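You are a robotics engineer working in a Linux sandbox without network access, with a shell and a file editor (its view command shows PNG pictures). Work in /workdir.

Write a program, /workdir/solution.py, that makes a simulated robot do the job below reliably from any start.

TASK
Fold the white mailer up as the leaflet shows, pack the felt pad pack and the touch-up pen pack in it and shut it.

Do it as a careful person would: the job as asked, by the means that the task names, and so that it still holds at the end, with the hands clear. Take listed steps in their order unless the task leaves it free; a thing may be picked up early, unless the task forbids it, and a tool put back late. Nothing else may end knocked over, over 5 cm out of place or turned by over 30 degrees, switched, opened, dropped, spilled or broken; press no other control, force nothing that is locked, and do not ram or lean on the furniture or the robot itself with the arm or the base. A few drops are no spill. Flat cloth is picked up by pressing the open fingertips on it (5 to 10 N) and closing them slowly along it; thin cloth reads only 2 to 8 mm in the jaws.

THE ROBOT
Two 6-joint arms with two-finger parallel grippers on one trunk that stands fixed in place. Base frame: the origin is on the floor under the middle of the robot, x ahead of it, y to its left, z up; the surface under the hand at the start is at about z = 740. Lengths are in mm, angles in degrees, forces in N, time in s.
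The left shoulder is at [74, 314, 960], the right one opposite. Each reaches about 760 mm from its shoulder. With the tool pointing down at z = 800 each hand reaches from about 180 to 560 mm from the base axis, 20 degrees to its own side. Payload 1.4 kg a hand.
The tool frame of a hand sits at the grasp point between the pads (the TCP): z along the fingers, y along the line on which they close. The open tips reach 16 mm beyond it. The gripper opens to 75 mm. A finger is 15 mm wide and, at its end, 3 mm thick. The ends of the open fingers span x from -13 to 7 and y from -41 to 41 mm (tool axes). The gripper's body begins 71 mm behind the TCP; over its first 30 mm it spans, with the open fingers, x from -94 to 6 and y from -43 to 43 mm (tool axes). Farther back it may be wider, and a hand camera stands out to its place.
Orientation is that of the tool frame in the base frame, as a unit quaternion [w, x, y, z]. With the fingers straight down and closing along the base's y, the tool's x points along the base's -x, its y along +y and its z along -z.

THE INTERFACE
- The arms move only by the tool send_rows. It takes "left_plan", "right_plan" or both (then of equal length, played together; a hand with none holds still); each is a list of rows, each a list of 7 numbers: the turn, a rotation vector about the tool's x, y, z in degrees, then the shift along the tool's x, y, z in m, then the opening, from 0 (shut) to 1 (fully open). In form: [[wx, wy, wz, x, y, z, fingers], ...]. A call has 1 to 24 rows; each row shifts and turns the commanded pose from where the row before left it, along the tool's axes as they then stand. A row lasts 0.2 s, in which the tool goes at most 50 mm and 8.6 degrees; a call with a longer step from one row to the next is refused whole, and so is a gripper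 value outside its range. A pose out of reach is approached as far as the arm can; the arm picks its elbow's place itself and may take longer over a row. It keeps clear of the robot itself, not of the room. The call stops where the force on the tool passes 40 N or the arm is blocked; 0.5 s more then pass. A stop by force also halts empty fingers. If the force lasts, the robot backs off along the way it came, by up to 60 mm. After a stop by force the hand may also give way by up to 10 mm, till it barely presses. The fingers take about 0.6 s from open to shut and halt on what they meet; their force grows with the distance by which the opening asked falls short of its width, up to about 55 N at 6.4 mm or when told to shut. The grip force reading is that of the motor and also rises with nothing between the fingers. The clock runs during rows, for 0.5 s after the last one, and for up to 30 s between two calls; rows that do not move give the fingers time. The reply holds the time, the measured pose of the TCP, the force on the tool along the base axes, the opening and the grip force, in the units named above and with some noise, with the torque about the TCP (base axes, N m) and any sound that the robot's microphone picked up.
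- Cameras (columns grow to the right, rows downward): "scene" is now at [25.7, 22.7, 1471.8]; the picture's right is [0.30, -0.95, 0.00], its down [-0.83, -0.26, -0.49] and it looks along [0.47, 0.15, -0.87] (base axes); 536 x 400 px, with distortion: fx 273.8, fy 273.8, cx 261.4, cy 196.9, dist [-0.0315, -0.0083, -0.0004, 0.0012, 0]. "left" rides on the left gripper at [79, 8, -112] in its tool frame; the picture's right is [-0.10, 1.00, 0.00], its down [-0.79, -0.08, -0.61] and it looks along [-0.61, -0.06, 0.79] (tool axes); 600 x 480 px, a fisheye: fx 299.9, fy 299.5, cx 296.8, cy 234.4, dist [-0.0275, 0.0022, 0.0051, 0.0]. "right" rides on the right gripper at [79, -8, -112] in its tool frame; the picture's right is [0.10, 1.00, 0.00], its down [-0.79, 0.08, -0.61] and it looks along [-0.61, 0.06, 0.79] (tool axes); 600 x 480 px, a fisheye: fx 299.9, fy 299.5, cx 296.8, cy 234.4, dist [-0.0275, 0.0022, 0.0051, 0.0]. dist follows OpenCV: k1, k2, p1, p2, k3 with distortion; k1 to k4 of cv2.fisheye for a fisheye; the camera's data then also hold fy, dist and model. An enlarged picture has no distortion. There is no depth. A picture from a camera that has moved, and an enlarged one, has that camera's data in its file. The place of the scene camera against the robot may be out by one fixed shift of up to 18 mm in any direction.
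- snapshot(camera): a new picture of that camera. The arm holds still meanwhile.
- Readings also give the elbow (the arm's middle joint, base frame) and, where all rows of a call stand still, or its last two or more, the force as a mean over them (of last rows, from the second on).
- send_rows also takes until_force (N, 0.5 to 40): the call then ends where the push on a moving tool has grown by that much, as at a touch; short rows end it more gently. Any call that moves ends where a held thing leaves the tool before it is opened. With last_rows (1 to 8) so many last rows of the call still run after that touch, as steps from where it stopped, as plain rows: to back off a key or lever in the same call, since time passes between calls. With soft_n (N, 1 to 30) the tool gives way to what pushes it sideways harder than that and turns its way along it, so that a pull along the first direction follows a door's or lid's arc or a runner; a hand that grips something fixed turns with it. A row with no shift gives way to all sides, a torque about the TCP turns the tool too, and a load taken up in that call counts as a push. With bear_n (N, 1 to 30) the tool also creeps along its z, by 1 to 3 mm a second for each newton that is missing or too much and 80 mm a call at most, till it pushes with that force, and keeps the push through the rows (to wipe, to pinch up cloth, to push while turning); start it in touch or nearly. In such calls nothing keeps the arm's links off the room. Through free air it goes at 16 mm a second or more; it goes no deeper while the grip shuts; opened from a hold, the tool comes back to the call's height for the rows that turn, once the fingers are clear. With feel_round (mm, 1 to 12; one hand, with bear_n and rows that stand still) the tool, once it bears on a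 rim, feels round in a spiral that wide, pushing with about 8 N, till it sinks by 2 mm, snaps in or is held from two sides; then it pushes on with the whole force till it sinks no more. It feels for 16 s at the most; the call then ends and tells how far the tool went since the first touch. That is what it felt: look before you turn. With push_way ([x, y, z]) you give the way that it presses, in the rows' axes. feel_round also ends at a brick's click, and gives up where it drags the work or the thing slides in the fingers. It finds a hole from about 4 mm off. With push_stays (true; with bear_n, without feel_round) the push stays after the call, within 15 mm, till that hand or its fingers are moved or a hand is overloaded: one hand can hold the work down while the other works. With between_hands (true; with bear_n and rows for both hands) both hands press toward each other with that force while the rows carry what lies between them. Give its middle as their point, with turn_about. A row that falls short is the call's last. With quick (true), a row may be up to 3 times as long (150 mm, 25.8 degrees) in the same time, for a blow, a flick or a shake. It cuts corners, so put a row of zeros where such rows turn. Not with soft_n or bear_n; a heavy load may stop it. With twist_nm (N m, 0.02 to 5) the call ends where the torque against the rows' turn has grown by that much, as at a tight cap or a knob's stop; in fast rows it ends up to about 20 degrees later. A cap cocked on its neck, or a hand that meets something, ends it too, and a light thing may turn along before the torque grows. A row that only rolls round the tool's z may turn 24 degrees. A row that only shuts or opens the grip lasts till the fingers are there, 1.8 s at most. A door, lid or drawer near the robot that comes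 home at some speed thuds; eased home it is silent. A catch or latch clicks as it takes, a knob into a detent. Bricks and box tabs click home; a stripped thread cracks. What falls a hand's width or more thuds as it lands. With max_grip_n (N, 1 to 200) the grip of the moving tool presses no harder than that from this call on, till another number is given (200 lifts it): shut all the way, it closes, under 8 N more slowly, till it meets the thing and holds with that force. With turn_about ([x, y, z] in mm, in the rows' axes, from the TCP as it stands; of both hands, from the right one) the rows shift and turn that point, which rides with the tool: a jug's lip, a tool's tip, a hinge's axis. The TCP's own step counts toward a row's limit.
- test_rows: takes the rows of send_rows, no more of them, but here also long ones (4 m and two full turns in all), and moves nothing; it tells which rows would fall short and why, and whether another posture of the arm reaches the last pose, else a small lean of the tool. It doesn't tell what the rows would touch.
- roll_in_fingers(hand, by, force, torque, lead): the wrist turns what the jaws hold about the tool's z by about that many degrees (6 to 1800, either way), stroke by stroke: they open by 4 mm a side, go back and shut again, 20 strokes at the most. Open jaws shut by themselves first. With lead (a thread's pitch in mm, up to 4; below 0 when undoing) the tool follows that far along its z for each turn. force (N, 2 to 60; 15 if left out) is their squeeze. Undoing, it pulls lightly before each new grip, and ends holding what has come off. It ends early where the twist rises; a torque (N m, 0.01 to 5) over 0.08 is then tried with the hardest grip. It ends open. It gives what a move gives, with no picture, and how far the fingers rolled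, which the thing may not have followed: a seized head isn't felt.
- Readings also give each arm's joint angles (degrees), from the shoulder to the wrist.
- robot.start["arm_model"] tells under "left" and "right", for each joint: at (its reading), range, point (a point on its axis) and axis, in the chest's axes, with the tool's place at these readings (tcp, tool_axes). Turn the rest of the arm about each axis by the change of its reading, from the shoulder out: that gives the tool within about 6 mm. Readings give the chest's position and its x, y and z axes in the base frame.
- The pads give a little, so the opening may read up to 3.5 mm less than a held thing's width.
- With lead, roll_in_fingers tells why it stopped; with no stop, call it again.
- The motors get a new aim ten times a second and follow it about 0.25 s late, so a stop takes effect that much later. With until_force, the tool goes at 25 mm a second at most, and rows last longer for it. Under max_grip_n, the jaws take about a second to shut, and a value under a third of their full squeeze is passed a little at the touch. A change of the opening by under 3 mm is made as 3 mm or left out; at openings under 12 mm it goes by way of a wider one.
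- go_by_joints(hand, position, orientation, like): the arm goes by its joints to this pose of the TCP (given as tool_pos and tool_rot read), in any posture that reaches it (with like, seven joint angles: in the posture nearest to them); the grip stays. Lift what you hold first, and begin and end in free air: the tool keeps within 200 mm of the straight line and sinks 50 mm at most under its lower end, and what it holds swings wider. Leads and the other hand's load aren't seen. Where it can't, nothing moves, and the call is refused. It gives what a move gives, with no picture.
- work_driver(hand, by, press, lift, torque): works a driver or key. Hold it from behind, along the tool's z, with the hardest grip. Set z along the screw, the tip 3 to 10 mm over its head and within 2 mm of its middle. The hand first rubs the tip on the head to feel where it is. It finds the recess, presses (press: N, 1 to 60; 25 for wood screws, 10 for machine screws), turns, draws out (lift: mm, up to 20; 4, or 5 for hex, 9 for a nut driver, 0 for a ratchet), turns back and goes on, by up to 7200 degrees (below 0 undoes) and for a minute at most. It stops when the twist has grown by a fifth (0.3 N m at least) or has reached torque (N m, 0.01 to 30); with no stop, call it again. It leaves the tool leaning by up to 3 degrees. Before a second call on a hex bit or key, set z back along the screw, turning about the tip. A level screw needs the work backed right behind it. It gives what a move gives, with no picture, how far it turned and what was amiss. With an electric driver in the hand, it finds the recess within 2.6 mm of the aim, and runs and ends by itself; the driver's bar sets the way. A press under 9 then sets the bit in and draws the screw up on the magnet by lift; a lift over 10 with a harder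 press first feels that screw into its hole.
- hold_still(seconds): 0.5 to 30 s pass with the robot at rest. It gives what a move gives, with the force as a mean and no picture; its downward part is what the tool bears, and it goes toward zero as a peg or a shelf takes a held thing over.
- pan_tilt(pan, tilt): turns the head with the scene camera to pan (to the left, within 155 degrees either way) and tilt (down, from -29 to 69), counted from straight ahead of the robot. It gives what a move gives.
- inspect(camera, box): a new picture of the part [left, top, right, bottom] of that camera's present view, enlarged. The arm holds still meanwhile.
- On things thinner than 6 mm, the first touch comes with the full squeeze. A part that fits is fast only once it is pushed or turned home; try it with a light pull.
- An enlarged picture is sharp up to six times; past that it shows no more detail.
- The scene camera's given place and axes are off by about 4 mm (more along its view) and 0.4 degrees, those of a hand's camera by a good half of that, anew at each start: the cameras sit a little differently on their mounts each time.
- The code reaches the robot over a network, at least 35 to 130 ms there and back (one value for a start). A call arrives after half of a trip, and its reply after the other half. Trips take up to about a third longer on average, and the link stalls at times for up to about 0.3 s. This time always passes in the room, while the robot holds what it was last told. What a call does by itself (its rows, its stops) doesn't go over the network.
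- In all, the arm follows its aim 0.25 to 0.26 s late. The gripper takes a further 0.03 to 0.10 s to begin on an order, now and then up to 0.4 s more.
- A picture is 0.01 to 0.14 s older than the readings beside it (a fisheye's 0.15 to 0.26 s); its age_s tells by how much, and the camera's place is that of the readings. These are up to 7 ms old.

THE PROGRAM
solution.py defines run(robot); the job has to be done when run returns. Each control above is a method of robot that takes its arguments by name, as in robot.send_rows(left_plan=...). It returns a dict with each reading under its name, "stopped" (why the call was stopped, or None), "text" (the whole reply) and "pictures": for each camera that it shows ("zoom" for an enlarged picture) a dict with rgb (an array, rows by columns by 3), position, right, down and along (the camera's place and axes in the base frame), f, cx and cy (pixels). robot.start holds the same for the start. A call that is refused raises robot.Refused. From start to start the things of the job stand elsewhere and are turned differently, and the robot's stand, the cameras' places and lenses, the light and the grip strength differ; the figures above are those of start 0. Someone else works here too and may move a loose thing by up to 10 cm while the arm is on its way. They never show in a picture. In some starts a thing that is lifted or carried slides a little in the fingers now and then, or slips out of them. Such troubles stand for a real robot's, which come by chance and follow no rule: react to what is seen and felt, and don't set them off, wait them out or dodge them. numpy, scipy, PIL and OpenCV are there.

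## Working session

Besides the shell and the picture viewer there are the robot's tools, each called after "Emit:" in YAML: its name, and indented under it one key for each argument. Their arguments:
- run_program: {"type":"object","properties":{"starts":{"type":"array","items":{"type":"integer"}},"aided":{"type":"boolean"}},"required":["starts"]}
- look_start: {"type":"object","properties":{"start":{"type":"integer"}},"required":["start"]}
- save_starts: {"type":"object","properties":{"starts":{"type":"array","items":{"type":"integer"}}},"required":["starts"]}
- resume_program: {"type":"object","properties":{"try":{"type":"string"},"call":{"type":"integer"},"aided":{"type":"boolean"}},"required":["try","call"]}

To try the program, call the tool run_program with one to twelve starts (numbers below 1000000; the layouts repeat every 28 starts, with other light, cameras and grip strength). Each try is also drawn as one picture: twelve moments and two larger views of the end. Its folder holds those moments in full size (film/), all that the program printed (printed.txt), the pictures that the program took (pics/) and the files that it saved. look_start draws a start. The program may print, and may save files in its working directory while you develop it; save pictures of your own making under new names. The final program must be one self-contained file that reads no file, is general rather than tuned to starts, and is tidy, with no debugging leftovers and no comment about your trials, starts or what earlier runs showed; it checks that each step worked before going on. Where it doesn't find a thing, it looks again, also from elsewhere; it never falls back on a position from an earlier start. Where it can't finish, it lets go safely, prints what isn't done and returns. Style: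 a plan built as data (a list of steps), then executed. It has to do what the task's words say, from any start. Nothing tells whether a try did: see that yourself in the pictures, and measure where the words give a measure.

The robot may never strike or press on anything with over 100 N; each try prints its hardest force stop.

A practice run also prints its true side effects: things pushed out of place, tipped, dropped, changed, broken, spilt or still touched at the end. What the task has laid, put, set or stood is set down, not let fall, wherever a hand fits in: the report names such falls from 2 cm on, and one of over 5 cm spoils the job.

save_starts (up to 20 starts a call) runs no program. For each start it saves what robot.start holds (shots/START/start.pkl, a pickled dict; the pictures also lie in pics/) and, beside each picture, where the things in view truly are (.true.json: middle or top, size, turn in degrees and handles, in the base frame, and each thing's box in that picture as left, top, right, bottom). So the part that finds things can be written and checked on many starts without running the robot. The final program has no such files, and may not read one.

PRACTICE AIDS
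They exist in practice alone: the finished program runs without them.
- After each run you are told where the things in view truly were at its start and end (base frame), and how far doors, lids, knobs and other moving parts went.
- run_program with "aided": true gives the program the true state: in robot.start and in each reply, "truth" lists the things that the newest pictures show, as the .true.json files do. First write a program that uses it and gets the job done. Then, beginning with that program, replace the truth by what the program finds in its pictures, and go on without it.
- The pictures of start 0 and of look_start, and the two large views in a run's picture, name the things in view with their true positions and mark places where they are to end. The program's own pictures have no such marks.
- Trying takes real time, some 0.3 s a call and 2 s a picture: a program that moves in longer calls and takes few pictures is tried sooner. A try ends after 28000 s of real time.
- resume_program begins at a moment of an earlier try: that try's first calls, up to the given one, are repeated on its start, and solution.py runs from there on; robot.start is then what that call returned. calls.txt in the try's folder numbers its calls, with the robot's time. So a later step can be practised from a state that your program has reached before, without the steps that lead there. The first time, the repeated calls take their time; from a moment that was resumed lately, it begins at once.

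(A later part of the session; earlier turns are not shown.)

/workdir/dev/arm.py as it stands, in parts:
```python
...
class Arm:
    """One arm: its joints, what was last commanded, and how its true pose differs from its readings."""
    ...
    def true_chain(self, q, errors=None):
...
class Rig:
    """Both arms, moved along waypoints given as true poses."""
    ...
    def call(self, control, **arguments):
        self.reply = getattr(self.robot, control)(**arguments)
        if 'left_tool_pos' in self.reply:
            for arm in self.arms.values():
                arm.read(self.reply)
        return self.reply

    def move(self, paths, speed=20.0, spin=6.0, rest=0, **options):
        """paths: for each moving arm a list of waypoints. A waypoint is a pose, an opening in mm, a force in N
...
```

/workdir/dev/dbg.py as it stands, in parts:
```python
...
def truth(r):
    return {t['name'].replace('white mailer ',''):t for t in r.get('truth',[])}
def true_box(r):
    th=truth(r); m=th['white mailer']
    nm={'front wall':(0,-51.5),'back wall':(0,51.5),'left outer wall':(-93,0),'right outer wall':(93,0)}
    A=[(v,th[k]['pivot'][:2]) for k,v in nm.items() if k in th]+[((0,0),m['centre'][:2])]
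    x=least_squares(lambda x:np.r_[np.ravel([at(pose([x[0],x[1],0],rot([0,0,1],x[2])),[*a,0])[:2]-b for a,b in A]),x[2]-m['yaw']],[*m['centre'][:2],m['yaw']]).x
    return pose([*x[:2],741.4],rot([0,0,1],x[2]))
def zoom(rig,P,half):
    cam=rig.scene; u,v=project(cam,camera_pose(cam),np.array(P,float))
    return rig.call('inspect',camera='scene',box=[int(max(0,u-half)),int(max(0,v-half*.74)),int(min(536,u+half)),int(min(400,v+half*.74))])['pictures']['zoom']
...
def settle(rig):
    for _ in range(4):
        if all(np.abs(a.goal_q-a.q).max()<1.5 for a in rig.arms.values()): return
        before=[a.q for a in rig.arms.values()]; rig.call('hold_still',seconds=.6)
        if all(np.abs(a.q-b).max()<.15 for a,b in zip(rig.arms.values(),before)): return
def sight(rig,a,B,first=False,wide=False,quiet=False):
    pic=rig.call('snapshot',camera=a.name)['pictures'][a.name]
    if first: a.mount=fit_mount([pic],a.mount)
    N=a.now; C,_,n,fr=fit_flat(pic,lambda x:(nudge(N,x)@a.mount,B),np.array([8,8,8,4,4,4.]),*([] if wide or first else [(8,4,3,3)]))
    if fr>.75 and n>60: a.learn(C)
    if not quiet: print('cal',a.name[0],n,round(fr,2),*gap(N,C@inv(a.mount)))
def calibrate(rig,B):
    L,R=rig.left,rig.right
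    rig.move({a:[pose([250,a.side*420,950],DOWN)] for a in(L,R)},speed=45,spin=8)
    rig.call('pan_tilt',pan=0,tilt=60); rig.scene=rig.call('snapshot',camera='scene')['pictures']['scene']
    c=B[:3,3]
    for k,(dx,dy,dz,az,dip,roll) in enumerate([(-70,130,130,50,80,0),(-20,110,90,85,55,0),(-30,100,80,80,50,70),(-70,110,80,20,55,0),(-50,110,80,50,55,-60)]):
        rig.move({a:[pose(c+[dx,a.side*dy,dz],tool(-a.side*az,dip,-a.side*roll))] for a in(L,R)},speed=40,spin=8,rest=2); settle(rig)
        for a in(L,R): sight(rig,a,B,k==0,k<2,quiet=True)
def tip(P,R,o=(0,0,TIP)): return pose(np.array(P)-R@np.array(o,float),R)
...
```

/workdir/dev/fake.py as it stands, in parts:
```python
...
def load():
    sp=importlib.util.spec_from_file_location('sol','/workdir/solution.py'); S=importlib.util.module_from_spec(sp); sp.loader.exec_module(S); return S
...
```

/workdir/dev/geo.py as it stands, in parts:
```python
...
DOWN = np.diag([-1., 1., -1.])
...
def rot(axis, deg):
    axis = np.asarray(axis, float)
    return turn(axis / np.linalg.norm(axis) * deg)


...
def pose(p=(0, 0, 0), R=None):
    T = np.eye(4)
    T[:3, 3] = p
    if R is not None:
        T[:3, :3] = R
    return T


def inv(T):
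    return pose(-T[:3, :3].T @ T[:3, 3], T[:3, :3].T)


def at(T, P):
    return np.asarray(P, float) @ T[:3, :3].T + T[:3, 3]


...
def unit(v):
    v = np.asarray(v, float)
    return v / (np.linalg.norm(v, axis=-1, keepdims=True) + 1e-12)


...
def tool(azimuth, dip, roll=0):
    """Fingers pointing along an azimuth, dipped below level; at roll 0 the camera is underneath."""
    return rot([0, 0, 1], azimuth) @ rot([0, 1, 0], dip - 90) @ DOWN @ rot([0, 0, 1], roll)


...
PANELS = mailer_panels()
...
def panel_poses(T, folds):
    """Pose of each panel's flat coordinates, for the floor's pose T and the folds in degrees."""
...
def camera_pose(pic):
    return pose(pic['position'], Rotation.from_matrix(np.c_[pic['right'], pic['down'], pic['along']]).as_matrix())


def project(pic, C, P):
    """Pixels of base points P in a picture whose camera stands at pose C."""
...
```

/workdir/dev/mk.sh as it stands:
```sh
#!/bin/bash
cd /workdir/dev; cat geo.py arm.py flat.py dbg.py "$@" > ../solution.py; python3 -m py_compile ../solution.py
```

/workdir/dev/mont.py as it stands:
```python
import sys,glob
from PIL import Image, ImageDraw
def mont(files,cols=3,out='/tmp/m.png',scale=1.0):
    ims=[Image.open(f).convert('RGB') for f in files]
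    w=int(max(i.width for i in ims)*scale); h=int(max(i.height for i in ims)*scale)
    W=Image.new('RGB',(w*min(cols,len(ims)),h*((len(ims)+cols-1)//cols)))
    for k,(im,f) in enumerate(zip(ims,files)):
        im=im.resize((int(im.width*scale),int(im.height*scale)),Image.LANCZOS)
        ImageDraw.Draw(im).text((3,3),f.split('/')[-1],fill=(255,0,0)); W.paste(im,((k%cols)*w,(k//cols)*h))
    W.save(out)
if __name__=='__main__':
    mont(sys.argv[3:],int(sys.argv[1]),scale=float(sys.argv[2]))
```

View /workdir/start0/pics/000_scene.png

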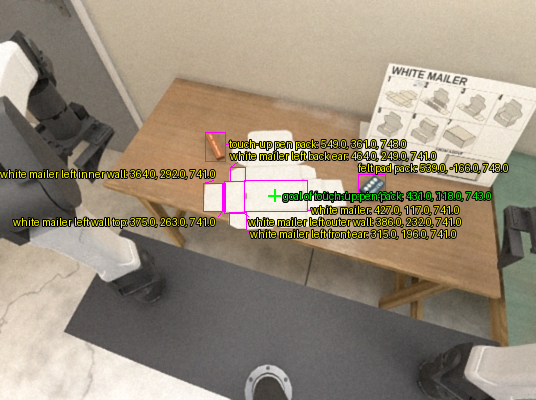

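View /workdir/runs/024_start6/film.png

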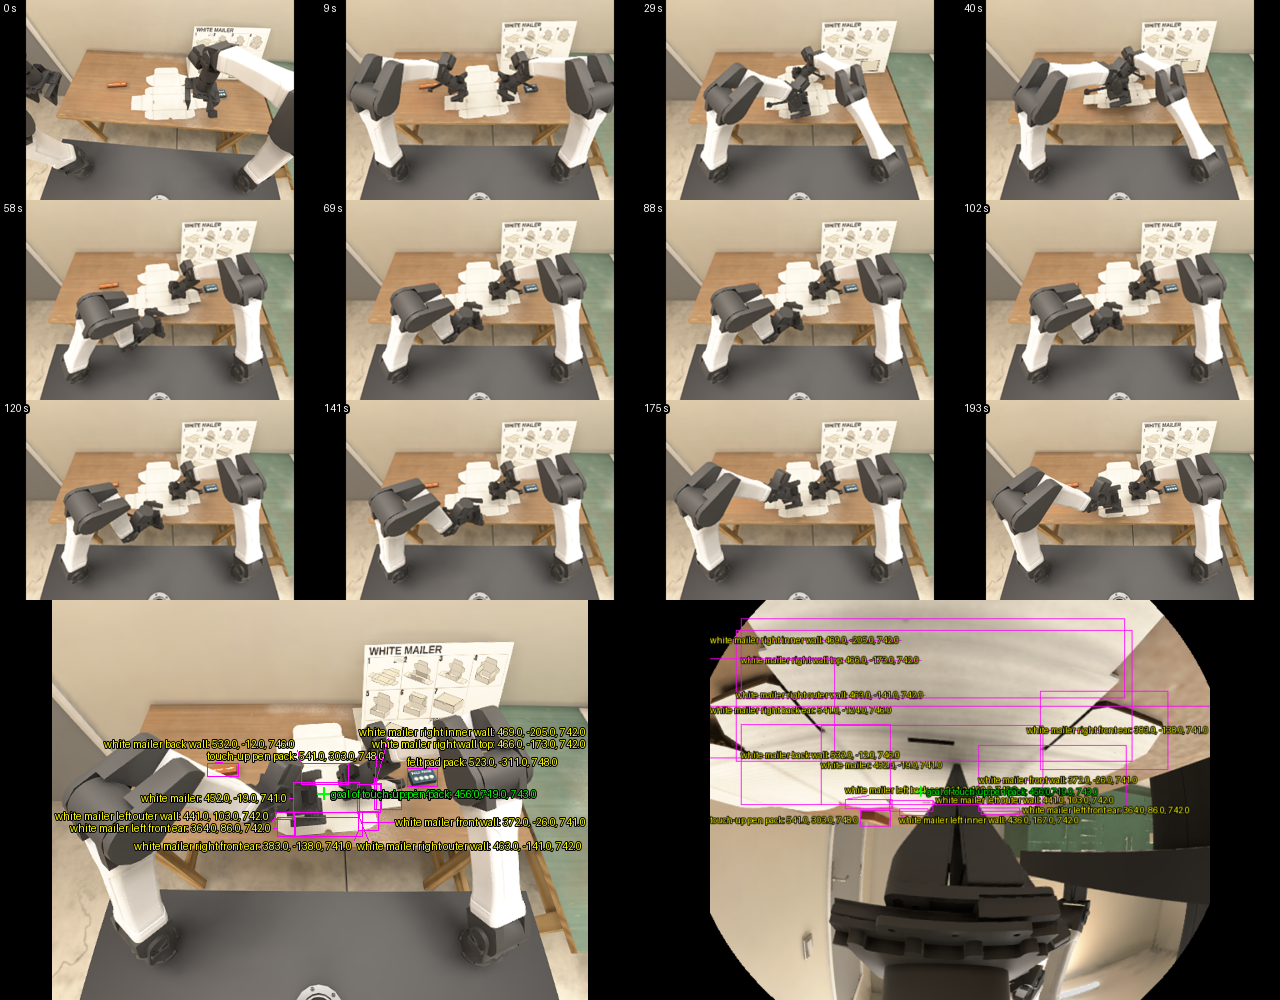

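```bash
cd /workdir; python3 dev/mont.py 3 0.8 runs/024_start6/pics/029_zoom.png runs/024_start6/pics/040_zoom.png runs/024_start6/pics/043_zoom.png runs/024_start6/pics/047_zoom.png runs/024_start6/pics/052_zoom.png runs/024_start6/pics/079_zoom.png; python3 -c "
import json
t=json.load(open('shots/0/pics/000_scene.true.json'))
print(json.dumps(t)[:3500])"
```

```text
{"time_s": 0.0, "things": [{"name": "white mailer", "centre": [427.0, 117.0, 741.0], "size": [186.0, 103.0, 3.0], "yaw": -70.0, "tilt": 0, "foot_top_z": [740.0, 743.0], "box": [244, 180, 307, 211]}, {"name": "felt pad pack", "centre": [539.0, -166.0, 748.0], "size": [75.0, 45.0, 17.0], "yaw": 150.0, "tilt": 0, "foot_top_z": [740.0, 757.0], "box": [358, 174, 385, 201]}, {"name": "white mailer inside", "top": [431.0, 118.0, 743.0], "size": [142.0, 76.0], "yaw": -70.0}, {"name": "touch-up pen pack", "centre": [549.0, 361.0, 748.0], "size": [115.0, 28.0, 17.0], "yaw": 42.0, "tilt": 0, "foot_top_z": [740.0, 757.0], "box": [205, 132, 225, 161]}, {"name": "white mailer left inner wall", "centre": [364.0, 292.0, 741.0], "handles": [[357.0, 312.0, 741.0]], "moves": "turns", "axis": [0.94, 0.33, 0.0], "pivot": [374.0, 266.0, 741.0], "now": -0.0, "shut_open": [90.0, 0.0], "box": [203, 183, 223, 211]}, {"name": "white mailer left wall top", "centre": [375.0, 263.0, 741.0], "moves": "turns", "axis": [0.94, 0.33, 0.0], "pivot": [376.0, 259.0, 741.0], "now": -0.0, "shut_open": [90.0, 0.0], "box": [222, 183, 225, 211]}, {"name": "white mailer left outer wall", "centre": [386.0, 232.0, 741.0], "moves": "turns", "axis": [0.94, 0.33, 0.0], "pivot": [396.0, 205.0, 741.0], "now": -0.0, "shut_open": [90.0, 0.0], "box": [224, 181, 244, 213]}, {"name": "white mailer left front ear", "centre": [315.0, 196.0, 741.0], "handles": [[313.0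, 214.0, 741.0]], "moves": "turns", "axis": [0.94, 0.33, 0.0], "pivot": [320.0, 174.0, 741.0], "now": -0.0, "shut_open": [90.0, 0.0], "box": [229, 212, 246, 229]}, {"name": "white mailer left back ear", "centre": [464.0, 249.0, 741.0], "handles": [[454.0, 264.0, 741.0]], "moves": "turns", "axis": [0.94, 0.33, 0.0], "pivot": [473.0, 229.0, 741.0], "now": 0.0, "shut_open": [90.0, 0.0], "box": [230, 167, 245, 181]}]}
```

View /tmp/m.png

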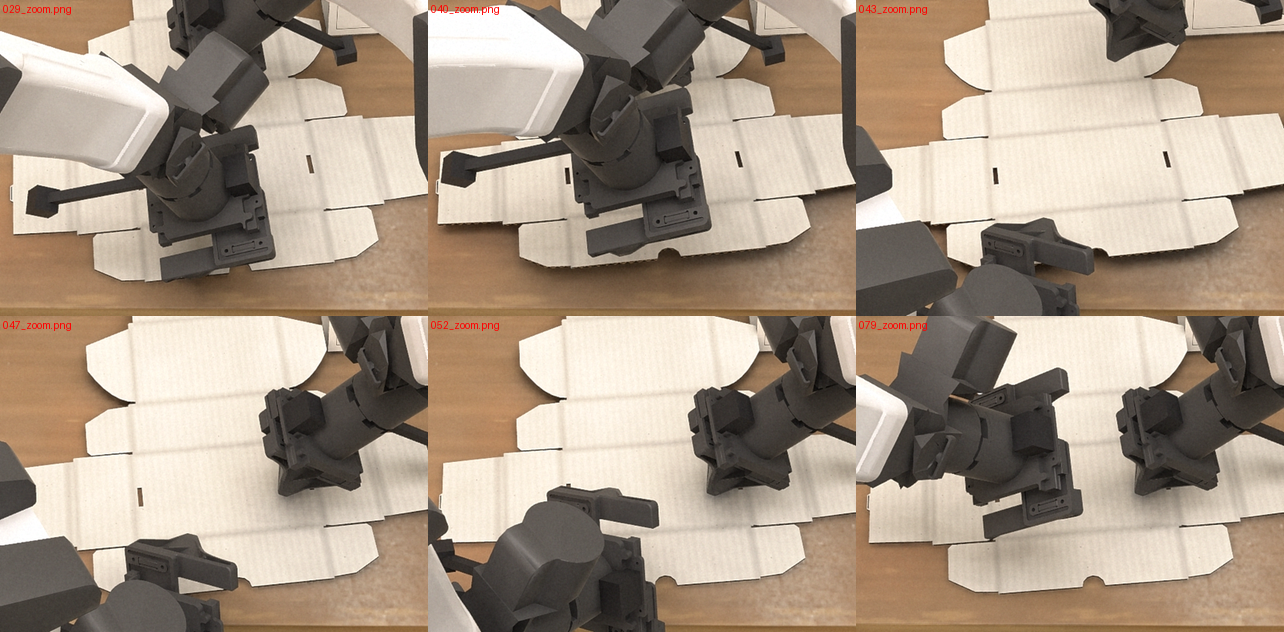

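```bash
cd /workdir/dev; cat > f1.py <<'E'
def fine(r):
    th=truth(r); return ' '.join(f"{''.join(w[0] for w in k.split())}={t['now']:.0f}" for k,t in sorted(th.items()) if 'now' in t and abs(t['now'])>.4)
def run(robot):
    rig=Rig(robot); L,R=rig.left,rig.right; B=true_box(robot.start)
    calibrate(rig,B)
    Rb=B[:3,:3]; yaw=np.degrees(np.arctan2(Rb[1,1],Rb[0,1])); K='left outer wall'
    def look(tag):
        zoom(rig,at(B,[-80,0,20]),75); print(tag,fine(rig.reply),truth(rig.reply)['white mailer']['centre'])
    RR=tool(yaw+90,55,0); oR=(6,0,16)
    def RL(lean): return rot(Rb[:,1],-lean)@tool(yaw,90,0)
    o=np.array([0,37.5,16.]); Y=-25
    def arc(a,r,off=0):
        a=np.radians(a); return at(B,[-93-r*np.cos(a)-off*np.sin(a),Y,r*np.sin(a)-off*np.cos(a)])
    rig.move({R:[pose(at(B,[150,0,120]),RR)],L:[(tip(at(B,[-222,Y,90]),RL(4),o),75),tip(at(B,[-222,Y,10]),RL(4),o)]},rest=2); settle(rig); sight(rig,L,B)
    rig.move({R:[(tip(at(B,[60,Y,30]),RR,oR),0),tip(at(B,[60,Y,1.5]),RR,oR),[0,0,-22]]},rest=2)
    F=Rb@[5,0,0]
    rig.move({L:[tip(at(B,[-220,Y,-1.4]),RL(4),o),[0,0,-2.5]]},speed=4,rest=1)
    rig.move({L:[tip(at(B,[-213,Y,-1.4]),RL(4),o),list(F+[0,0,-2.5])]},speed=2,rest=2); look(f'{at(inv(B)@L.now,o)} {L.force}')
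    def V(a,lean,r=120,f=5): return (tip(arc(a,r,1.4),RL(lean),o),list(Rb@rot([0,1,0],a)@[f,0,min(1.5,a/6)]))
    for aa in (((2,4),(5,4),(10,4)),((15,10),(20,20)),((25,30),(30,40))):
        rig.move({L:[V(*a) for a in aa]},speed=4,rest=2); print('   ',at(inv(B)@L.now,o),L.force,fine(rig.reply))
    rig.move({L:[V(25,45,100,0)]},speed=4,rest=2); look('scooped')
    def P(a): return tip(arc(a,100,1.5),RL(np.interp(a,[40,130],[45,25])),o)
    now=25
    for top in (50,70,90,110,130,150):
        rig.move({L:[P(a) for a in np.arange(now,top,8)]+[(P(top),list(Rb@rot([0,1,0],top)@[0,0,2]))]},speed=7,rest=2)
        look(f'top {top} {L.force}'); s=''
        if top==90:
            rig.call('hold_still',seconds=20); print('  held',fine(rig.reply),L.force)
        now=top
        for k in range(7):
            now-=10
            if now<20: break
            rig.move({L:[(P(now),[0,0,0])]},speed=7,rest=1); s+=' | '+fine(rig.reply)
            if truth(rig.reply)[K]['now']>now+12: break
        rig.call('hold_still',seconds=10); print(s,' later',fine(rig.reply))
    rig.move({L:[pose([0,60,80])@L.goal],R:[[0,0,0],pose([0,-60,80])@R.goal]})
    rig.move({R:[pose([250,-420,950],DOWN)]},speed=40)
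    shots=[]
    for az,dip,roll,w in ((-90,0,0,75),(-90,0,-90,75),(-90,0,-90,0),(-90,0,-160,0),(-45,10,-90,0),(-45,10,0,75),(0,45,0,0),(0,90,0,75)):
        Rt=tool(az,dip,roll); T=tip([470,130,960],Rt,(-30,0,-100))
        try: rig.move({L:[(T,w)]},speed=30,rest=3)
        except Trouble as e: print(e); continue
        settle(rig); p=zoom(rig,at(T,[-20,0,-110]),115); shots.append((p,L.q,L.now,L.true_chain(L.q),L.width))
    pickle.dump(shots,open('hand.pkl','wb'))
E
./mk.sh f1.py; python3 fake.py 6 v | tail -5
```

```text
 | bw=30 fw=30 lbe=30 lfe=30 low=30 lwt=30 rbe=30 rfe=30 riw=30 rlw=30 row=30 rwt=30 | bw=30 fw=30 lbe=30 lfe=30 low=30 lwt=30 rbe=30 rfe=30 riw=30 rlw=30 row=30 rwt=30 | bw=30 fw=30 lbe=30 lfe=30 low=30 lwt=30 rbe=30 rfe=30 riw=30 rlw=30 row=30 rwt=30 | bw=30 fw=30 lbe=30 lfe=30 low=30 lwt=30 rbe=30 rfe=30 riw=30 rlw=30 row=30 rwt=30 | bw=30 fw=30 lbe=30 lfe=30 low=30 lwt=30 rbe=30 rfe=30 riw=30 rlw=30 row=30 rwt=30 | bw=30 fw=30 lbe=30 lfe=30 low=30 lwt=30 rbe=30 rfe=30 riw=30 rlw=30 row=30 rwt=30 | bw=30 fw=30 lbe=30 lfe=30 low=30 lwt=30 rbe=30 rfe=30 riw=30 rlw=30 row=30 rwt=30  later bw=30 fw=30 lbe=30 lfe=30 low=30 lwt=30 rbe=30 rfe=30 riw=30 rlw=30 row=30 rwt=30
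top 150 [0.1 0.2 0.1] bw=30 fw=30 lbe=30 lfe=30 low=30 lwt=30 rbe=30 rfe=30 riw=30 rlw=30 row=30 rwt=30 [450.0, -18.0, 741.0]
 | bw=30 fw=30 lbe=30 lfe=30 low=30 lwt=30 rbe=30 rfe=30 riw=30 rlw=30 row=30 rwt=30 | bw=30 fw=30 lbe=30 lfe=30 low=30 lwt=30 rbe=30 rfe=30 riw=30 rlw=30 row=30 rwt=30 | bw=30 fw=30 lbe=30 lfe=30 low=30 lwt=30 rbe=30 rfe=30 riw=30 rlw=30 row=30 rwt=30 | bw=30 fw=30 lbe=30 lfe=30 low=30 lwt=30 rbe=30 rfe=30 riw=30 rlw=30 row=30 rwt=30 | bw=30 fw=30 lbe=30 lfe=30 low=30 lwt=30 rbe=30 rfe=30 riw=30 rlw=30 row=30 rwt=30 | bw=30 fw=30 lbe=30 lfe=30 low=30 lwt=30 rbe=30 rfe=30 riw=30 rlw=30 row=30 rwt=30 | bw=30 fw=30 lbe=30 lfe=30 low=30 lwt=30 rbe=30 rfe=30 riw=30 rlw=30 row=30 rwt=30  later bw=30 fw=30 lbe=30 lfe=30 low=30 lwt=30 rbe=30 rfe=30 riw=30 rlw=30 row=30 rwt=30
the left arm does not reach [448.  30. 972.] (joints [ 14.  44. 108. -66.  14. 117.])
dry ok 141.69999999999987
```

Emit:
run_program:
  starts: [6]
  aided: true

```text
start 6: the program ran to its end; ended at 260 s after 113 calls; force stops 2, the hardest at 46 N; side effects: none; picture: runs/025_start6/film.png
truly, at the start (base frame, mm): white mailer middle [450.0, -18.0, 741.0], turned -83.0 degrees; felt pad pack middle [523.0, -311.0, 748.0], turned -80.0 degrees; white mailer inside top [454.0, -18.0, 743.0], turned -83.0 degrees; touch-up pen pack middle [541.0, 303.0, 748.0], turned -81.0 degrees; white mailer right front ear middle [385.0, -139.0, 741.0], turned to -0.0 degrees (shut 90.0, open 0.0); white mailer front wall middle [370.0, -28.0, 741.0], turned to 0.0 degrees (shut 90.0, open 0.0); white mailer right outer wall middle [464.0, -140.0, 741.0], turned to -0.0 degrees (shut 90.0, open 0.0); white mailer right wall top middle [468.0, -172.0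, 741.0], turned to -0.0 degrees (shut 90.0, open 0.0); white mailer right inner wall middle [472.0, -203.0, 741.0], turned to -0.0 degrees (shut 90.0, open 0.0); white mailer left front ear middle [359.0, 84.0, 741.0], turned to -0.0 degrees (shut 90.0, open 0.0); white mailer right back ear middle [542.0, -121.0, 741.0], turned to 0.0 degrees (shut 90.0, open 0.0); white mailer back wall middle [530.0, -9.0, 741.0], turned to -0.0 degrees (shut 90.0, open 0.0); white mailer left outer wall middle [436.0, 103.0, 741.0], turned to -0.0 degrees (shut 90.0, open 0.0); white mailer left wall top middle [432.0, 135.0, 741.0], turned to -0.0 degrees (shut 90.0, open 0.0); white mailer left back ear middle [516.0, 102.0, 741.0], turned to 0.0 degrees (shut 90.0, open 0.0); white mailer right lid wing middle [621.0, -102.0, 741.0], turned to 0.0 degrees (shut 90.0, open 0.0)
truly, at the end (base frame, mm): white mailer middle [450.0, -22.0, 742.0], turned -84.0 degrees; felt pad pack middle [523.0, -311.0, 748.0], turned -80.0 degrees; white mailer inside top [454.0, -21.0, 743.0], turned -84.0 degrees; touch-up pen pack middle [541.0, 303.0, 748.0], turned -81.0 degrees; white mailer left wall top middle [433.0, 132.0, 742.0], turned to -0.4 degrees (shut 90.0, open 0.0); white mailer left outer wall middle [437.0, 100.0, 742.0], turned to 0.4 degrees (shut 90.0, open 0.0); white mailer left inner wall middle [430.0, 163.0, 742.0], turned to -0.4 degrees (shut 90.0, open 0.0); white mailer left back ear middle [516.0, 99.0, 742.0], turned to 0.0 degrees (shut 90.0, open 0.0); white mailer left front ear middle [359.0, 81.0, 742.0], turned to -0.0 degrees (shut 90.0, open 0.0); white mailer left lid wing middle [597.0, 98.0, 742.0], turned to 0.0 degrees (shut 90.0, open 0.0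); white mailer back wall middle [530.0, -13.0, 742.0], turned to -0.0 degrees (shut 90.0, open 0.0); white mailer front wall middle [370.0, -31.0, 742.0], turned to 0.0 degrees (shut 90.0, open 0.0); white mailer lid middle [609.0, -4.0, 741.0], turned to 0.0 degrees (shut 90.0, open 0.0); white mailer right back ear middle [541.0, -125.0, 742.0], turned to 0.1 degrees (shut 90.0, open 0.0); white mailer right outer wall middle [463.0, -143.0, 742.0], turned to 0.0 degrees (shut 90.0, open 0.0); white mailer tuck flap middle [683.0, 4.0, 741.0], turned to 0.0 degrees (shut 90.0, open 0.0)
truly, parts that move: white mailer right front ear turns from 90 (shut) to 0 (open) degrees: -0 at the start, -0 to 0.1 on the way, 0.1 at the end; white mailer front wall turns from 90 (shut) to 0 (open) degrees: 0 at the start, 0 to 0 on the way, 0 at the end; white mailer right outer wall turns from 90 (shut) to 0 (open) degrees: -0 at the start, -0 to 0.1 on the way, 0 at the end; white mailer right wall top turns from 90 (shut) to 0 (open) degrees: -0 at the start, -0 to -0 on the way, -0 at the end; white mailer right inner wall turns from 90 (shut) to 0 (open) degrees: -0 at the start, -0 to -0 on the way, -0 at the end; white mailer left front ear turns from 90 (shut) to 0 (open) degrees: -0 at the start, -0 to -0 on the way, -0 at the end; white mailer right back ear turns from 90 (shut) to 0 (open) degrees: 0 at the start, 0 to 0.1 on the way, 0.1 at the end; white mailer back wall turns from 90 (shut) to 0 (open) degrees: -0 at the start, -0 to -0 on the way, -0 at the end
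cal l 317 0.97 [-2.4  1.7 -0.5] [-0.2  0.5  0.3]
[-209.7  -25.5   -2.2] [-3.4  4.8  0.5]  [450.0, -18.0, 741.0]
    [-207.9  -25.5   17.9] [-1.1  2.8 -1. ] liw=4 low=5 lwt=4
    [-201.9  -25.8   39.4] [-0.1  2.2  0.1] liw=9 low=11 lwt=10
    [-189.   -25.8   61.2] [ 1.7 -0.8 -0.3] liw=-0 low=1 lwt=-0
scooped liw=-0 low=1 lwt=-0 [450.0, -18.0, 741.0]
top 50 [1.2 0.4 0.2] liw=-0 low=1 lwt=-0 [450.0, -18.0, 741.0]
 | liw=-0 low=1 lwt=-0 | liw=-0 low=1 lwt=-0 | liw=-0 low=1 lwt=-0  later liw=-0 low=1 lwt=-0
top 70 [-1.4  0.3  0.7] liw=-0 low=1 lwt=-0 [450.0, -18.0, 741.0]
 | liw=-0 low=1 lwt=-0 | liw=-0 low=1 lwt=-0 | liw=-0 low=1 lwt=-0 | liw=-0 low=1 lwt=-0 | liw=-0 low=1 lwt=-0  later liw=-0 low=1 lwt=-0
top 90 [-1.3  0.9  0. ] liw=-0 low=1 lwt=-0 [450.0, -18.0, 741.0]
  held liw=-0 low=1 lwt=-0 [-0.9 -0.1  0.3]
 | liw=-0 low=1 lwt=-0 | liw=-0 low=1 lwt=-0 | liw=-0 low=1 lwt=-0 | liw=-0 low=1 lwt=-0 | liw=-0 low=1 lwt=-0 | liw=-0 low=1 lwt=-0 | liw=-0 low=1 lwt=-0  later liw=-0 low=1 lwt=-0
top 110 [-2.3  1.4 -0.3] low=1 lwt=-0 [450.0, -18.0, 741.0]
 | liw=-0 low=1 lwt=-0 | liw=-0 low=1 lwt=-0 | liw=-0 low=1 lwt=-0 | liw=-0 low=1 lwt=-0 | liw=-0 low=1 lwt=-0 | liw=-0 low=1 lwt=-0 | liw=-0 low=1 lwt=-0  later liw=-0 low=1 lwt=-0
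top 130 [-1.3 15.  15. ] low=1 lwt=-0 [450.0, -18.0, 741.0]
 | low=1 lwt=-0 | low=1 lwt=-0 | liw=-0 low=1 lwt=-0 | liw=-0 low=1 lwt=-0 | liw=-0 low=1 lwt=-0 | liw=-0 low=1 lwt=-0 | liw=-0 low=1 lwt=-0  later liw=-0 low=1 lwt=-0
stopped: stopped in row 8 (left hand): the force on the tool passed its limit at 46 N (the readings are from after the stop) (hand on the other arm); the commanded pose is now the measured one
top 150 [1.6 5.7 8. ] low=1 lwt=-0 [450.0, -18.0, 741.0]
stopped: stopped in row 6 (left hand): the force on the tool passed its limit at 41 N (the readings are from after the stop) (hand on the other arm); the commanded pose is now the measured one
 | low=0 |  |  |  |  |  |   later 
the left arm does not reach [448.  30. 972.] (joints [ 14.  47. 106. -59.  14. 117.])
```

```bash
cd /workdir
cat > dev/handview.py <<'E'
import pickle,sys,numpy as np,cv2
sys.path.insert(0,'/workdir/dev'); import fake; S=fake.load()
shots=pickle.load(open(sys.argv[1],'rb'))
ims=[]
for k,(p,q,T,(T2,ax,pts),w) in enumerate(shots):
    im=np.ascontiguousarray(p['rgb'][:,:,::-1]).copy(); C=S.camera_pose(p)
    im=(255*(im/255.)**.6).astype('u1')
    def line(a,b,c):
        u=S.project(p,C,np.array([a,b])); cv2.line(im,tuple(u[0].astype(int)),tuple(u[1].astype(int)),c,1,cv2.LINE_AA)
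    for a,b in zip(pts[:-1],pts[1:]): line(a,b,(0,0,255))
    for a,d in zip(pts,ax): line(a-d*20,a+d*20,(255,0,0))
    for z in range(0,-260,-50): line(S.at(T,[-44,-43,z]),S.at(T,[-44,43,z]),(0,255,0)); line(S.at(T,[-94,0,z]),S.at(T,[6,0,z]),(0,255,255))
    ims.append(im); print(k,im.shape,q.round(),w,S.at(S.inv(T),pts).round().tolist())
h=min(i.shape[0] for i in ims); wd=min(i.shape[1] for i in ims)
ims=[i[:h,:wd] for i in ims]+[ims[0][:h,:wd]*0]*((-len(ims))%3)
cv2.imwrite('/tmp/m.png',np.vstack([np.hstack(ims[i:i+3]) for i in range(0,len(ims),3)]))
E
python3 dev/handview.py runs/025_start6/hand.pkl
```

```text
0 (396, 536, 3) [ 14.  42. 110. -58.  15.   3.] 75.1 [[3.0, -423.0, -269.0], [-38.0, -404.0, -265.0], [-236.0, -233.0, -224.0], [-46.0, -72.0, -184.0], [-84.0, 1.0, -166.0], [-44.0, -0.0, -131.0]]
1 (396, 536, 3) [ 14.  46. 106. -58.  15.  92.] 75.1 [[393.0, 33.0, -269.0], [373.0, -8.0, -265.0], [189.0, -192.0, -223.0], [28.0, -2.0, -183.0], [-45.0, -39.0, -166.0], [-44.0, 0.0, -130.0]]
2 (396, 536, 3) [ 14.  46. 106. -58.  15.  93.] 0.0 [[392.0, 34.0, -269.0], [373.0, -7.0, -265.0], [190.0, -192.0, -223.0], [28.0, -3.0, -183.0], [-45.0, -40.0, -166.0], [-44.0, -0.0, -131.0]]
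3 (396, 536, 3) [ 17.  35. 120. -51.  63.  88.] 0.0 [[149.0, 105.0, -505.0], [139.0, 62.0, -495.0], [64.0, -174.0, -402.0], [-9.0, -4.0, -231.0], [-48.0, -40.0, -166.0], [-44.0, -0.0, -131.0]]
4 (396, 536, 3) [ 19.  32. 120. -49.  65.  -1.] 74.5 [[76.0, -179.0, -506.0], [33.0, -169.0, -496.0], [-209.0, -106.0, -412.0], [-47.0, -32.0, -233.0], [-83.0, 4.0, -166.0], [-44.0, 0.0, -131.0]]
5 (396, 536, 3) [ 25.  30. 103.   6. 108.  21.] 0.0 [[292.0, 168.0, -376.0], [250.0, 160.0, -392.0], [2.0, 109.0, -468.0], [-50.0, 20.0, -237.0], [-82.0, -12.0, -167.0], [-44.0, -0.0, -131.0]]
6 (396, 536, 3) [22. 49. 63. 70. 92. 26.] 74.8 [[392.0, 169.0, -67.0], [373.0, 162.0, -107.0], [187.0, 92.0, -281.0], [-45.0, 1.0, -240.0], [-81.0, -15.0, -166.0], [-44.0, -0.0, -131.0]]
```

View /tmp/m.png

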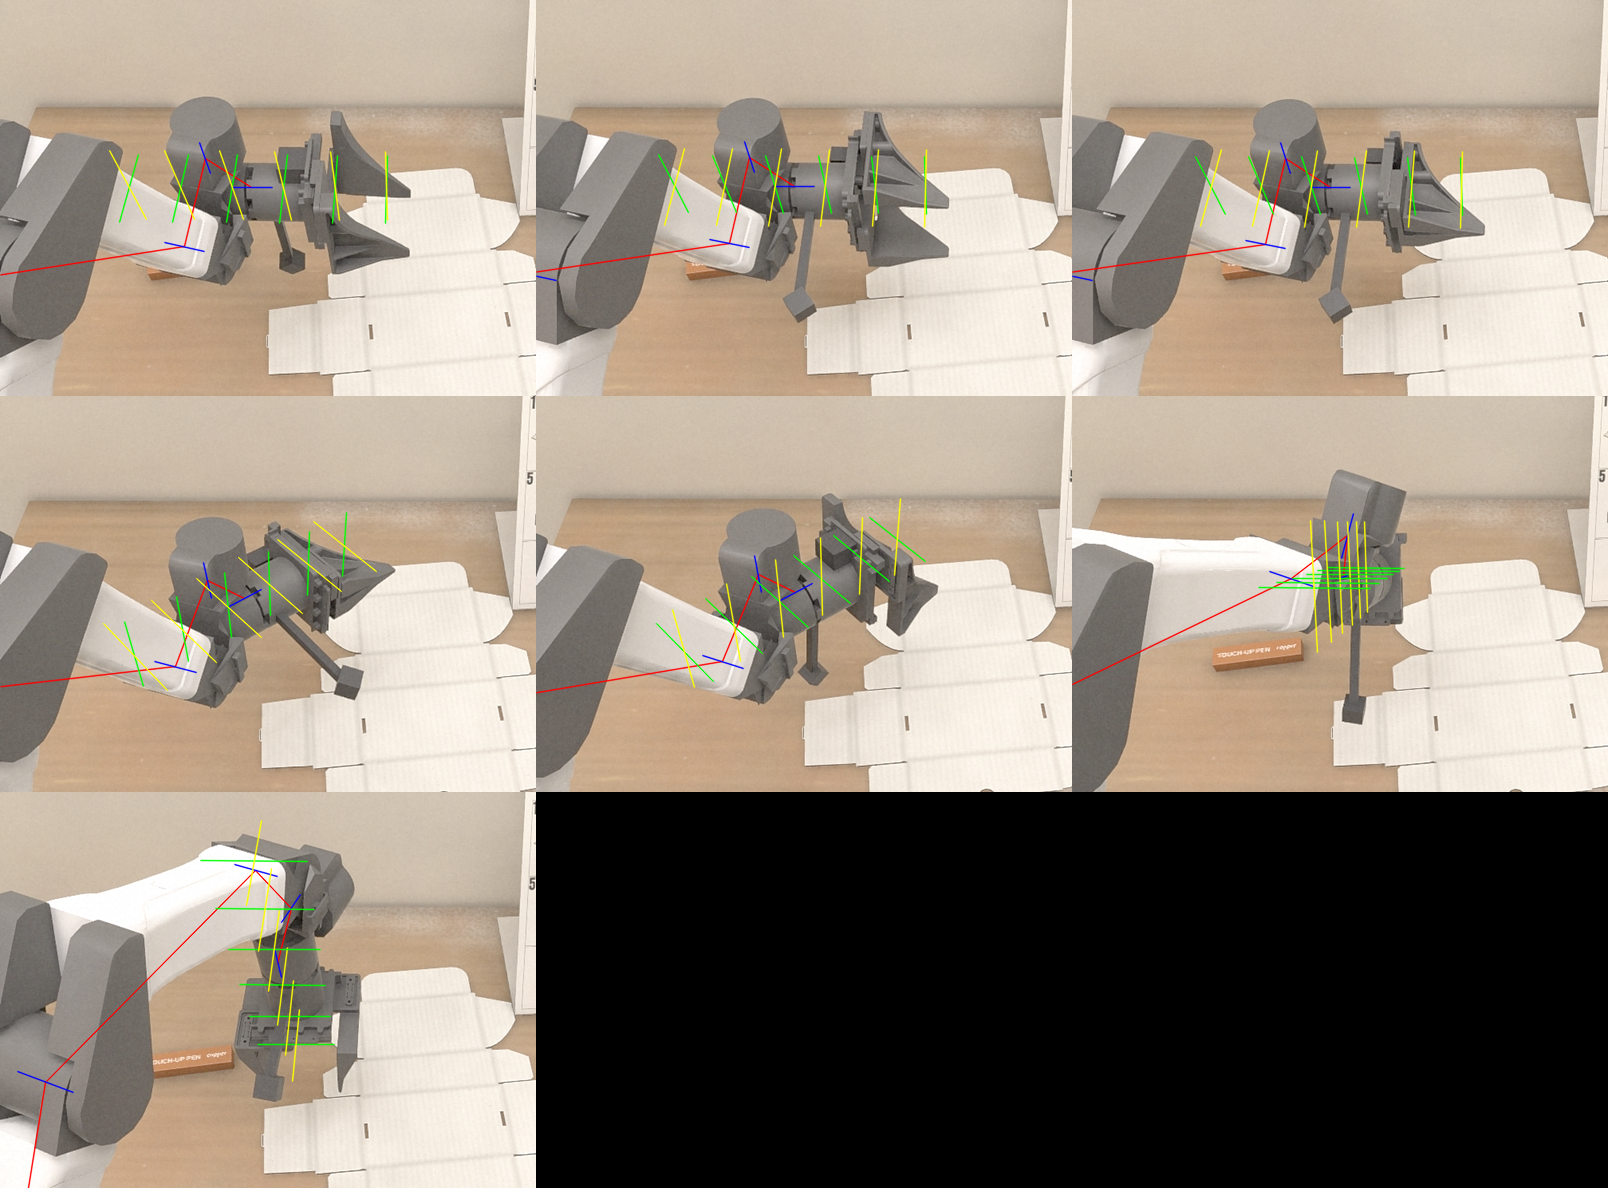

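```bash
cd /workdir/dev; cat > body.py <<'E'
"""Offline design tool: convex parts of the arms, clearances, drawing."""
import numpy as np, cv2
from scipy.spatial import ConvexHull
from geo import *
def cube(x,y,z): return np.array(list(itertools.product(x,y,z)),float)
def cyl(a,b,r,n=10):
    a,b=np.array(a,float),np.array(b,float); d=unit(b-a); u=unit(np.cross(d,[.3,.5,.8])); v=np.cross(d,u)
    ring=np.array([u*np.cos(t)+v*np.sin(t) for t in np.arange(n)*2*np.pi/n])*r/np.cos(np.pi/n)**.5
    return np.r_[a+ring,b+ring]
class Hull:
    def __init__(s,V):
        h=ConvexHull(V); s.V=V; eq=np.unique(h.equations.round(4),axis=0); s.N,s.d=eq[:,:3],eq[:,3]
        s.faces=[]
        for n,d in zip(s.N,s.d):
            P=V[np.abs(V@n+d)<.05]
            if len(P)<3: continue
            c=P.mean(0); u=unit(P[0]-c); v=np.cross(n,u); s.faces.append((P[np.argsort(np.arctan2((P-c)@v,(P-c)@u))],n))
        pts=[V]
        for P,n in s.faces:
            for a,b in zip(P,np.roll(P,-1,0)):
                k=int(np.linalg.norm(a-b)/6)+1; pts.append(a+(b-a)*np.arange(k)[:,None]/k)
        s.P=np.unique(np.concatenate(pts).round(1),axis=0); s.c=V.mean(0); s.r=np.linalg.norm(V-s.c,axis=1).max()
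    def sd(s,P): return (P@s.N.T+s.d).max(1)
def finger(sg):
    m=np.array([1,sg,1])
    a=np.array([[6,0,16],[-6,0,16],[6,3,16],[-6,3,16],[6,0,-20],[-30,0,-20],[6,10,-20],[-12,15,-20],[-30,5,-20]],float)
    b=np.array([[6,0,-20],[-30,0,-20],[6,10,-20],[-12,15,-20],[-30,5,-20],[6,0,-56],[6,22,-56],[-30,26,-56],[-86,0,-52],[-86,12,-56]],float)
    return Hull(a*m),Hull(b*m),Hull(cube((-90,6),(0,26),(-54,-71))*m)
FING={s:finger(s) for s in(1,-1)}
BODY=Hull(cube((-94,6),(-43,43),(-71,-90))); MOT=Hull(cyl((-44,0,-90),(-44,0,-195),29)); LUG=Hull(cube((-90,-70),(-14,14),(-88,-112)))
CAM={s:Hull(np.r_[(cube((-12,12),(-12,12),(-22,2))@rot([0,1,0],-38).T)+[79,8*s,-112]]) for s in(1,-1)}
STALK={s:Hull(cyl((-15,0,-122),(85,8*s,-122),6,4)) for s in(1,-1)}
M5=Hull(cyl((0,0,30),(0,0,97),30)); BR=Hull(cube((-30,70),(-32,32),(22,45))); J4=Hull(cube((40,100),(-34,34),(-30,40)))
_c={}
def bar(L,r):
    k=(round(L),r)
    if k not in _c: _c[k]=Hull(cyl((0,0,0),(0,0,k[0]),r,8))
    return _c[k]
def frame(p,z,x=(.3,.5,.8)):
    z=unit(z); y=unit(np.cross(z,x)); return pose(p,np.c_[np.cross(y,z),y,z])
def parts(arm,q,w,chain=None):
    T,ax,pt=(chain or arm.true_chain)(q); s=arm.side; out=[]
    for sg in(1,-1):
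        F=T@pose([0,sg*w/2,0])
        out+=[(n+'+-'[sg<0],h,F) for n,h in zip(('tip','finger','carriage'),FING[sg])]
    out+=[('body',BODY,T),('motor',MOT,T),('lug',LUG,T),('cam',CAM[s],T),('stalk',STALK[s],T)]
    W=at(T,[-44,0,-166]); F=frame(W,pt[4]-W,pt[3]-W)
    out+=[('m5',M5,F),('bracket',BR,F),('j4',J4,F)]
    for n,a,b,r in(('fore',pt[3],pt[2],38),('upper',pt[2],pt[1],45)): out.append((n,bar(np.linalg.norm(b-a),r),frame(a,b-a)))
    return out
def slab(name):
    o=PANELS[name][3]; o=o.astype('f4')
    lo,hi=o.min(0),o.max(0); G=np.array([(x,y) for x in np.arange(lo[0]+1,hi[0],5) for y in np.arange(lo[1]+1,hi[1],5) if cv2.pointPolygonTest(o,(float(x),float(y)),False)>0]).reshape(-1,2)
    E=np.concatenate([a+(b-a)*np.arange(int(np.linalg.norm(a-b)/2)+1)[:,None]/(int(np.linalg.norm(a-b)/2)+1) for a,b in zip(o,np.roll(o,-1,0))])
    P=np.r_[G,E]; return np.c_[P,np.zeros(len(P))],Hull(np.r_[np.c_[o,np.full(len(o),1.5)],np.c_[o,np.full(len(o),-1.5)]].astype(float))
SLAB={n:slab(n) for n in PANELS}
def vs_box(ps,B,folds,lim=25):
    out={}
    for n,T in panel_poses(B,folds).items():
        P,H=SLAB[n]; c=at(T,H.c)
        for m,h,F in ps:
            if np.linalg.norm(c-at(F,h.c))>H.r+h.r+lim: continue
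            X=inv(F)@T; d=min(h.sd(at(X,P)).min()-1.5,H.sd(at(inv(X),h.P)).min())
            if d<lim: out[m,n]=d
    return out
def vs_parts(pa,pb,lim=40):
    out={}
    for m,h,F in pa:
        for n,g,G in pb:
            if np.linalg.norm(at(G,g.c)-at(F,h.c))>g.r+h.r+lim: continue
            X=inv(F)@G; d=min(h.sd(at(X,g.P)).min(),g.sd(at(inv(X),h.P)).min())
            if d<lim: out[m,n]=d
    return out
def vs_table(ps,lim=25):
    return {(m,'table'):d for m,h,F in ps for d in[at(F,h.V)[:,2].min()-740] if d<lim}
def worst(d,k=4): return ' '.join(f'{a}/{b}:{v:.0f}' for (a,b),v in sorted(d.items(),key=lambda t:t[1])[:k])
def draw(items,eye_az,eye_el,centre,scale=1.2,size=(520,420)):
    """items: (hull, pose, colour); z-buffered orthographic view"""
    d=-np.array([np.cos(np.radians(eye_el))*np.cos(np.radians(eye_az)),np.cos(np.radians(eye_el))*np.sin(np.radians(eye_az)),np.sin(np.radians(eye_el))])
    r=unit(np.cross(d,[0,0,1])) if abs(eye_el)<89 else np.array([0,-1.,0]); dn=np.cross(d,r); M=np.array([r,dn,d])
    im=np.full((size[1],size[0],3),(150,185,215),'u1'); Z=np.full(im.shape[:2],1e9); X,Y=np.meshgrid(np.arange(size[0]),np.arange(size[1]))
    for h,T,col in items:
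        for P,n in h.faces:
            n=M@T[:3,:3]@n
            if n[2]>-.02: continue
            Q=(at(T,P)-centre)@M.T*scale+[size[0]/2,size[1]/2,0]
            x0,y0=np.maximum(Q[:,:2].min(0).astype(int)-1,0); x1,y1=np.minimum(Q[:,:2].max(0).astype(int)+2,size)
            if x1<=x0 or y1<=y0: continue
            m=np.zeros((y1-y0,x1-x0),'u1'); U=(Q[:,:2]-[x0,y0]).round().astype('i4'); cv2.fillPoly(m,[U],1); cv2.polylines(m,[U],True,2)
            z=np.clip(Q[0,2]-(n[0]*(X[y0:y1,x0:x1]-Q[0,0])+n[1]*(Y[y0:y1,x0:x1]-Q[0,1]))/n[2],Q[:,2].min(),Q[:,2].max())
            ok=(m>0)&(z<Z[y0:y1,x0:x1]); Z[y0:y1,x0:x1][ok]=z[ok]
            c=np.array(col)*(.55+.45*abs(n@unit([.3,.6,.75]))); sub=im[y0:y1,x0:x1]; sub[ok]=c; sub[ok&(m==2)]=c*.6
    return im
def scene(B,folds,*arms):
    it=[(SLAB[n][1],T,(255,255,255)) for n,T in panel_poses(B,folds).items()]
    for ps,col in zip(arms,((230,140,90),(90,110,230))): it+=[(h,F,col) for m,h,F in ps if m!='upper']
    return it
E
cat > handview.py <<'E'
import pickle,sys,numpy as np,cv2
sys.path.insert(0,'/workdir/dev'); import fake; S=fake.load(); import body
shots=pickle.load(open(sys.argv[1],'rb')); A=S.Arm('left',pickle.load(open('/workdir/shots/6/start.pkl','rb')))
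ims=[]
for k,(p,q,T,ch,w) in enumerate(shots[:6]):
    im=np.ascontiguousarray(p['rgb'][:,:,::-1]).copy(); C=S.camera_pose(p)
    im=(255*(im/255.)**.6).astype('u1')
    for n,h,F in body.parts(A,q,w,lambda q:ch):
        cv2.polylines(im,[cv2.convexHull(S.project(p,C,S.at(F,h.V)).astype('i4'))],True,(0,0,255) if n[-1] in '+-' else (0,200,0),1,cv2.LINE_AA)
    ims.append(im)
cv2.imwrite('/tmp/m.png',np.vstack([np.hstack(ims[i:i+3]) for i in range(0,len(ims),3)]))
E
python3 handview.py ../runs/025_start6/hand.pkl
```

```text
(no output)
```

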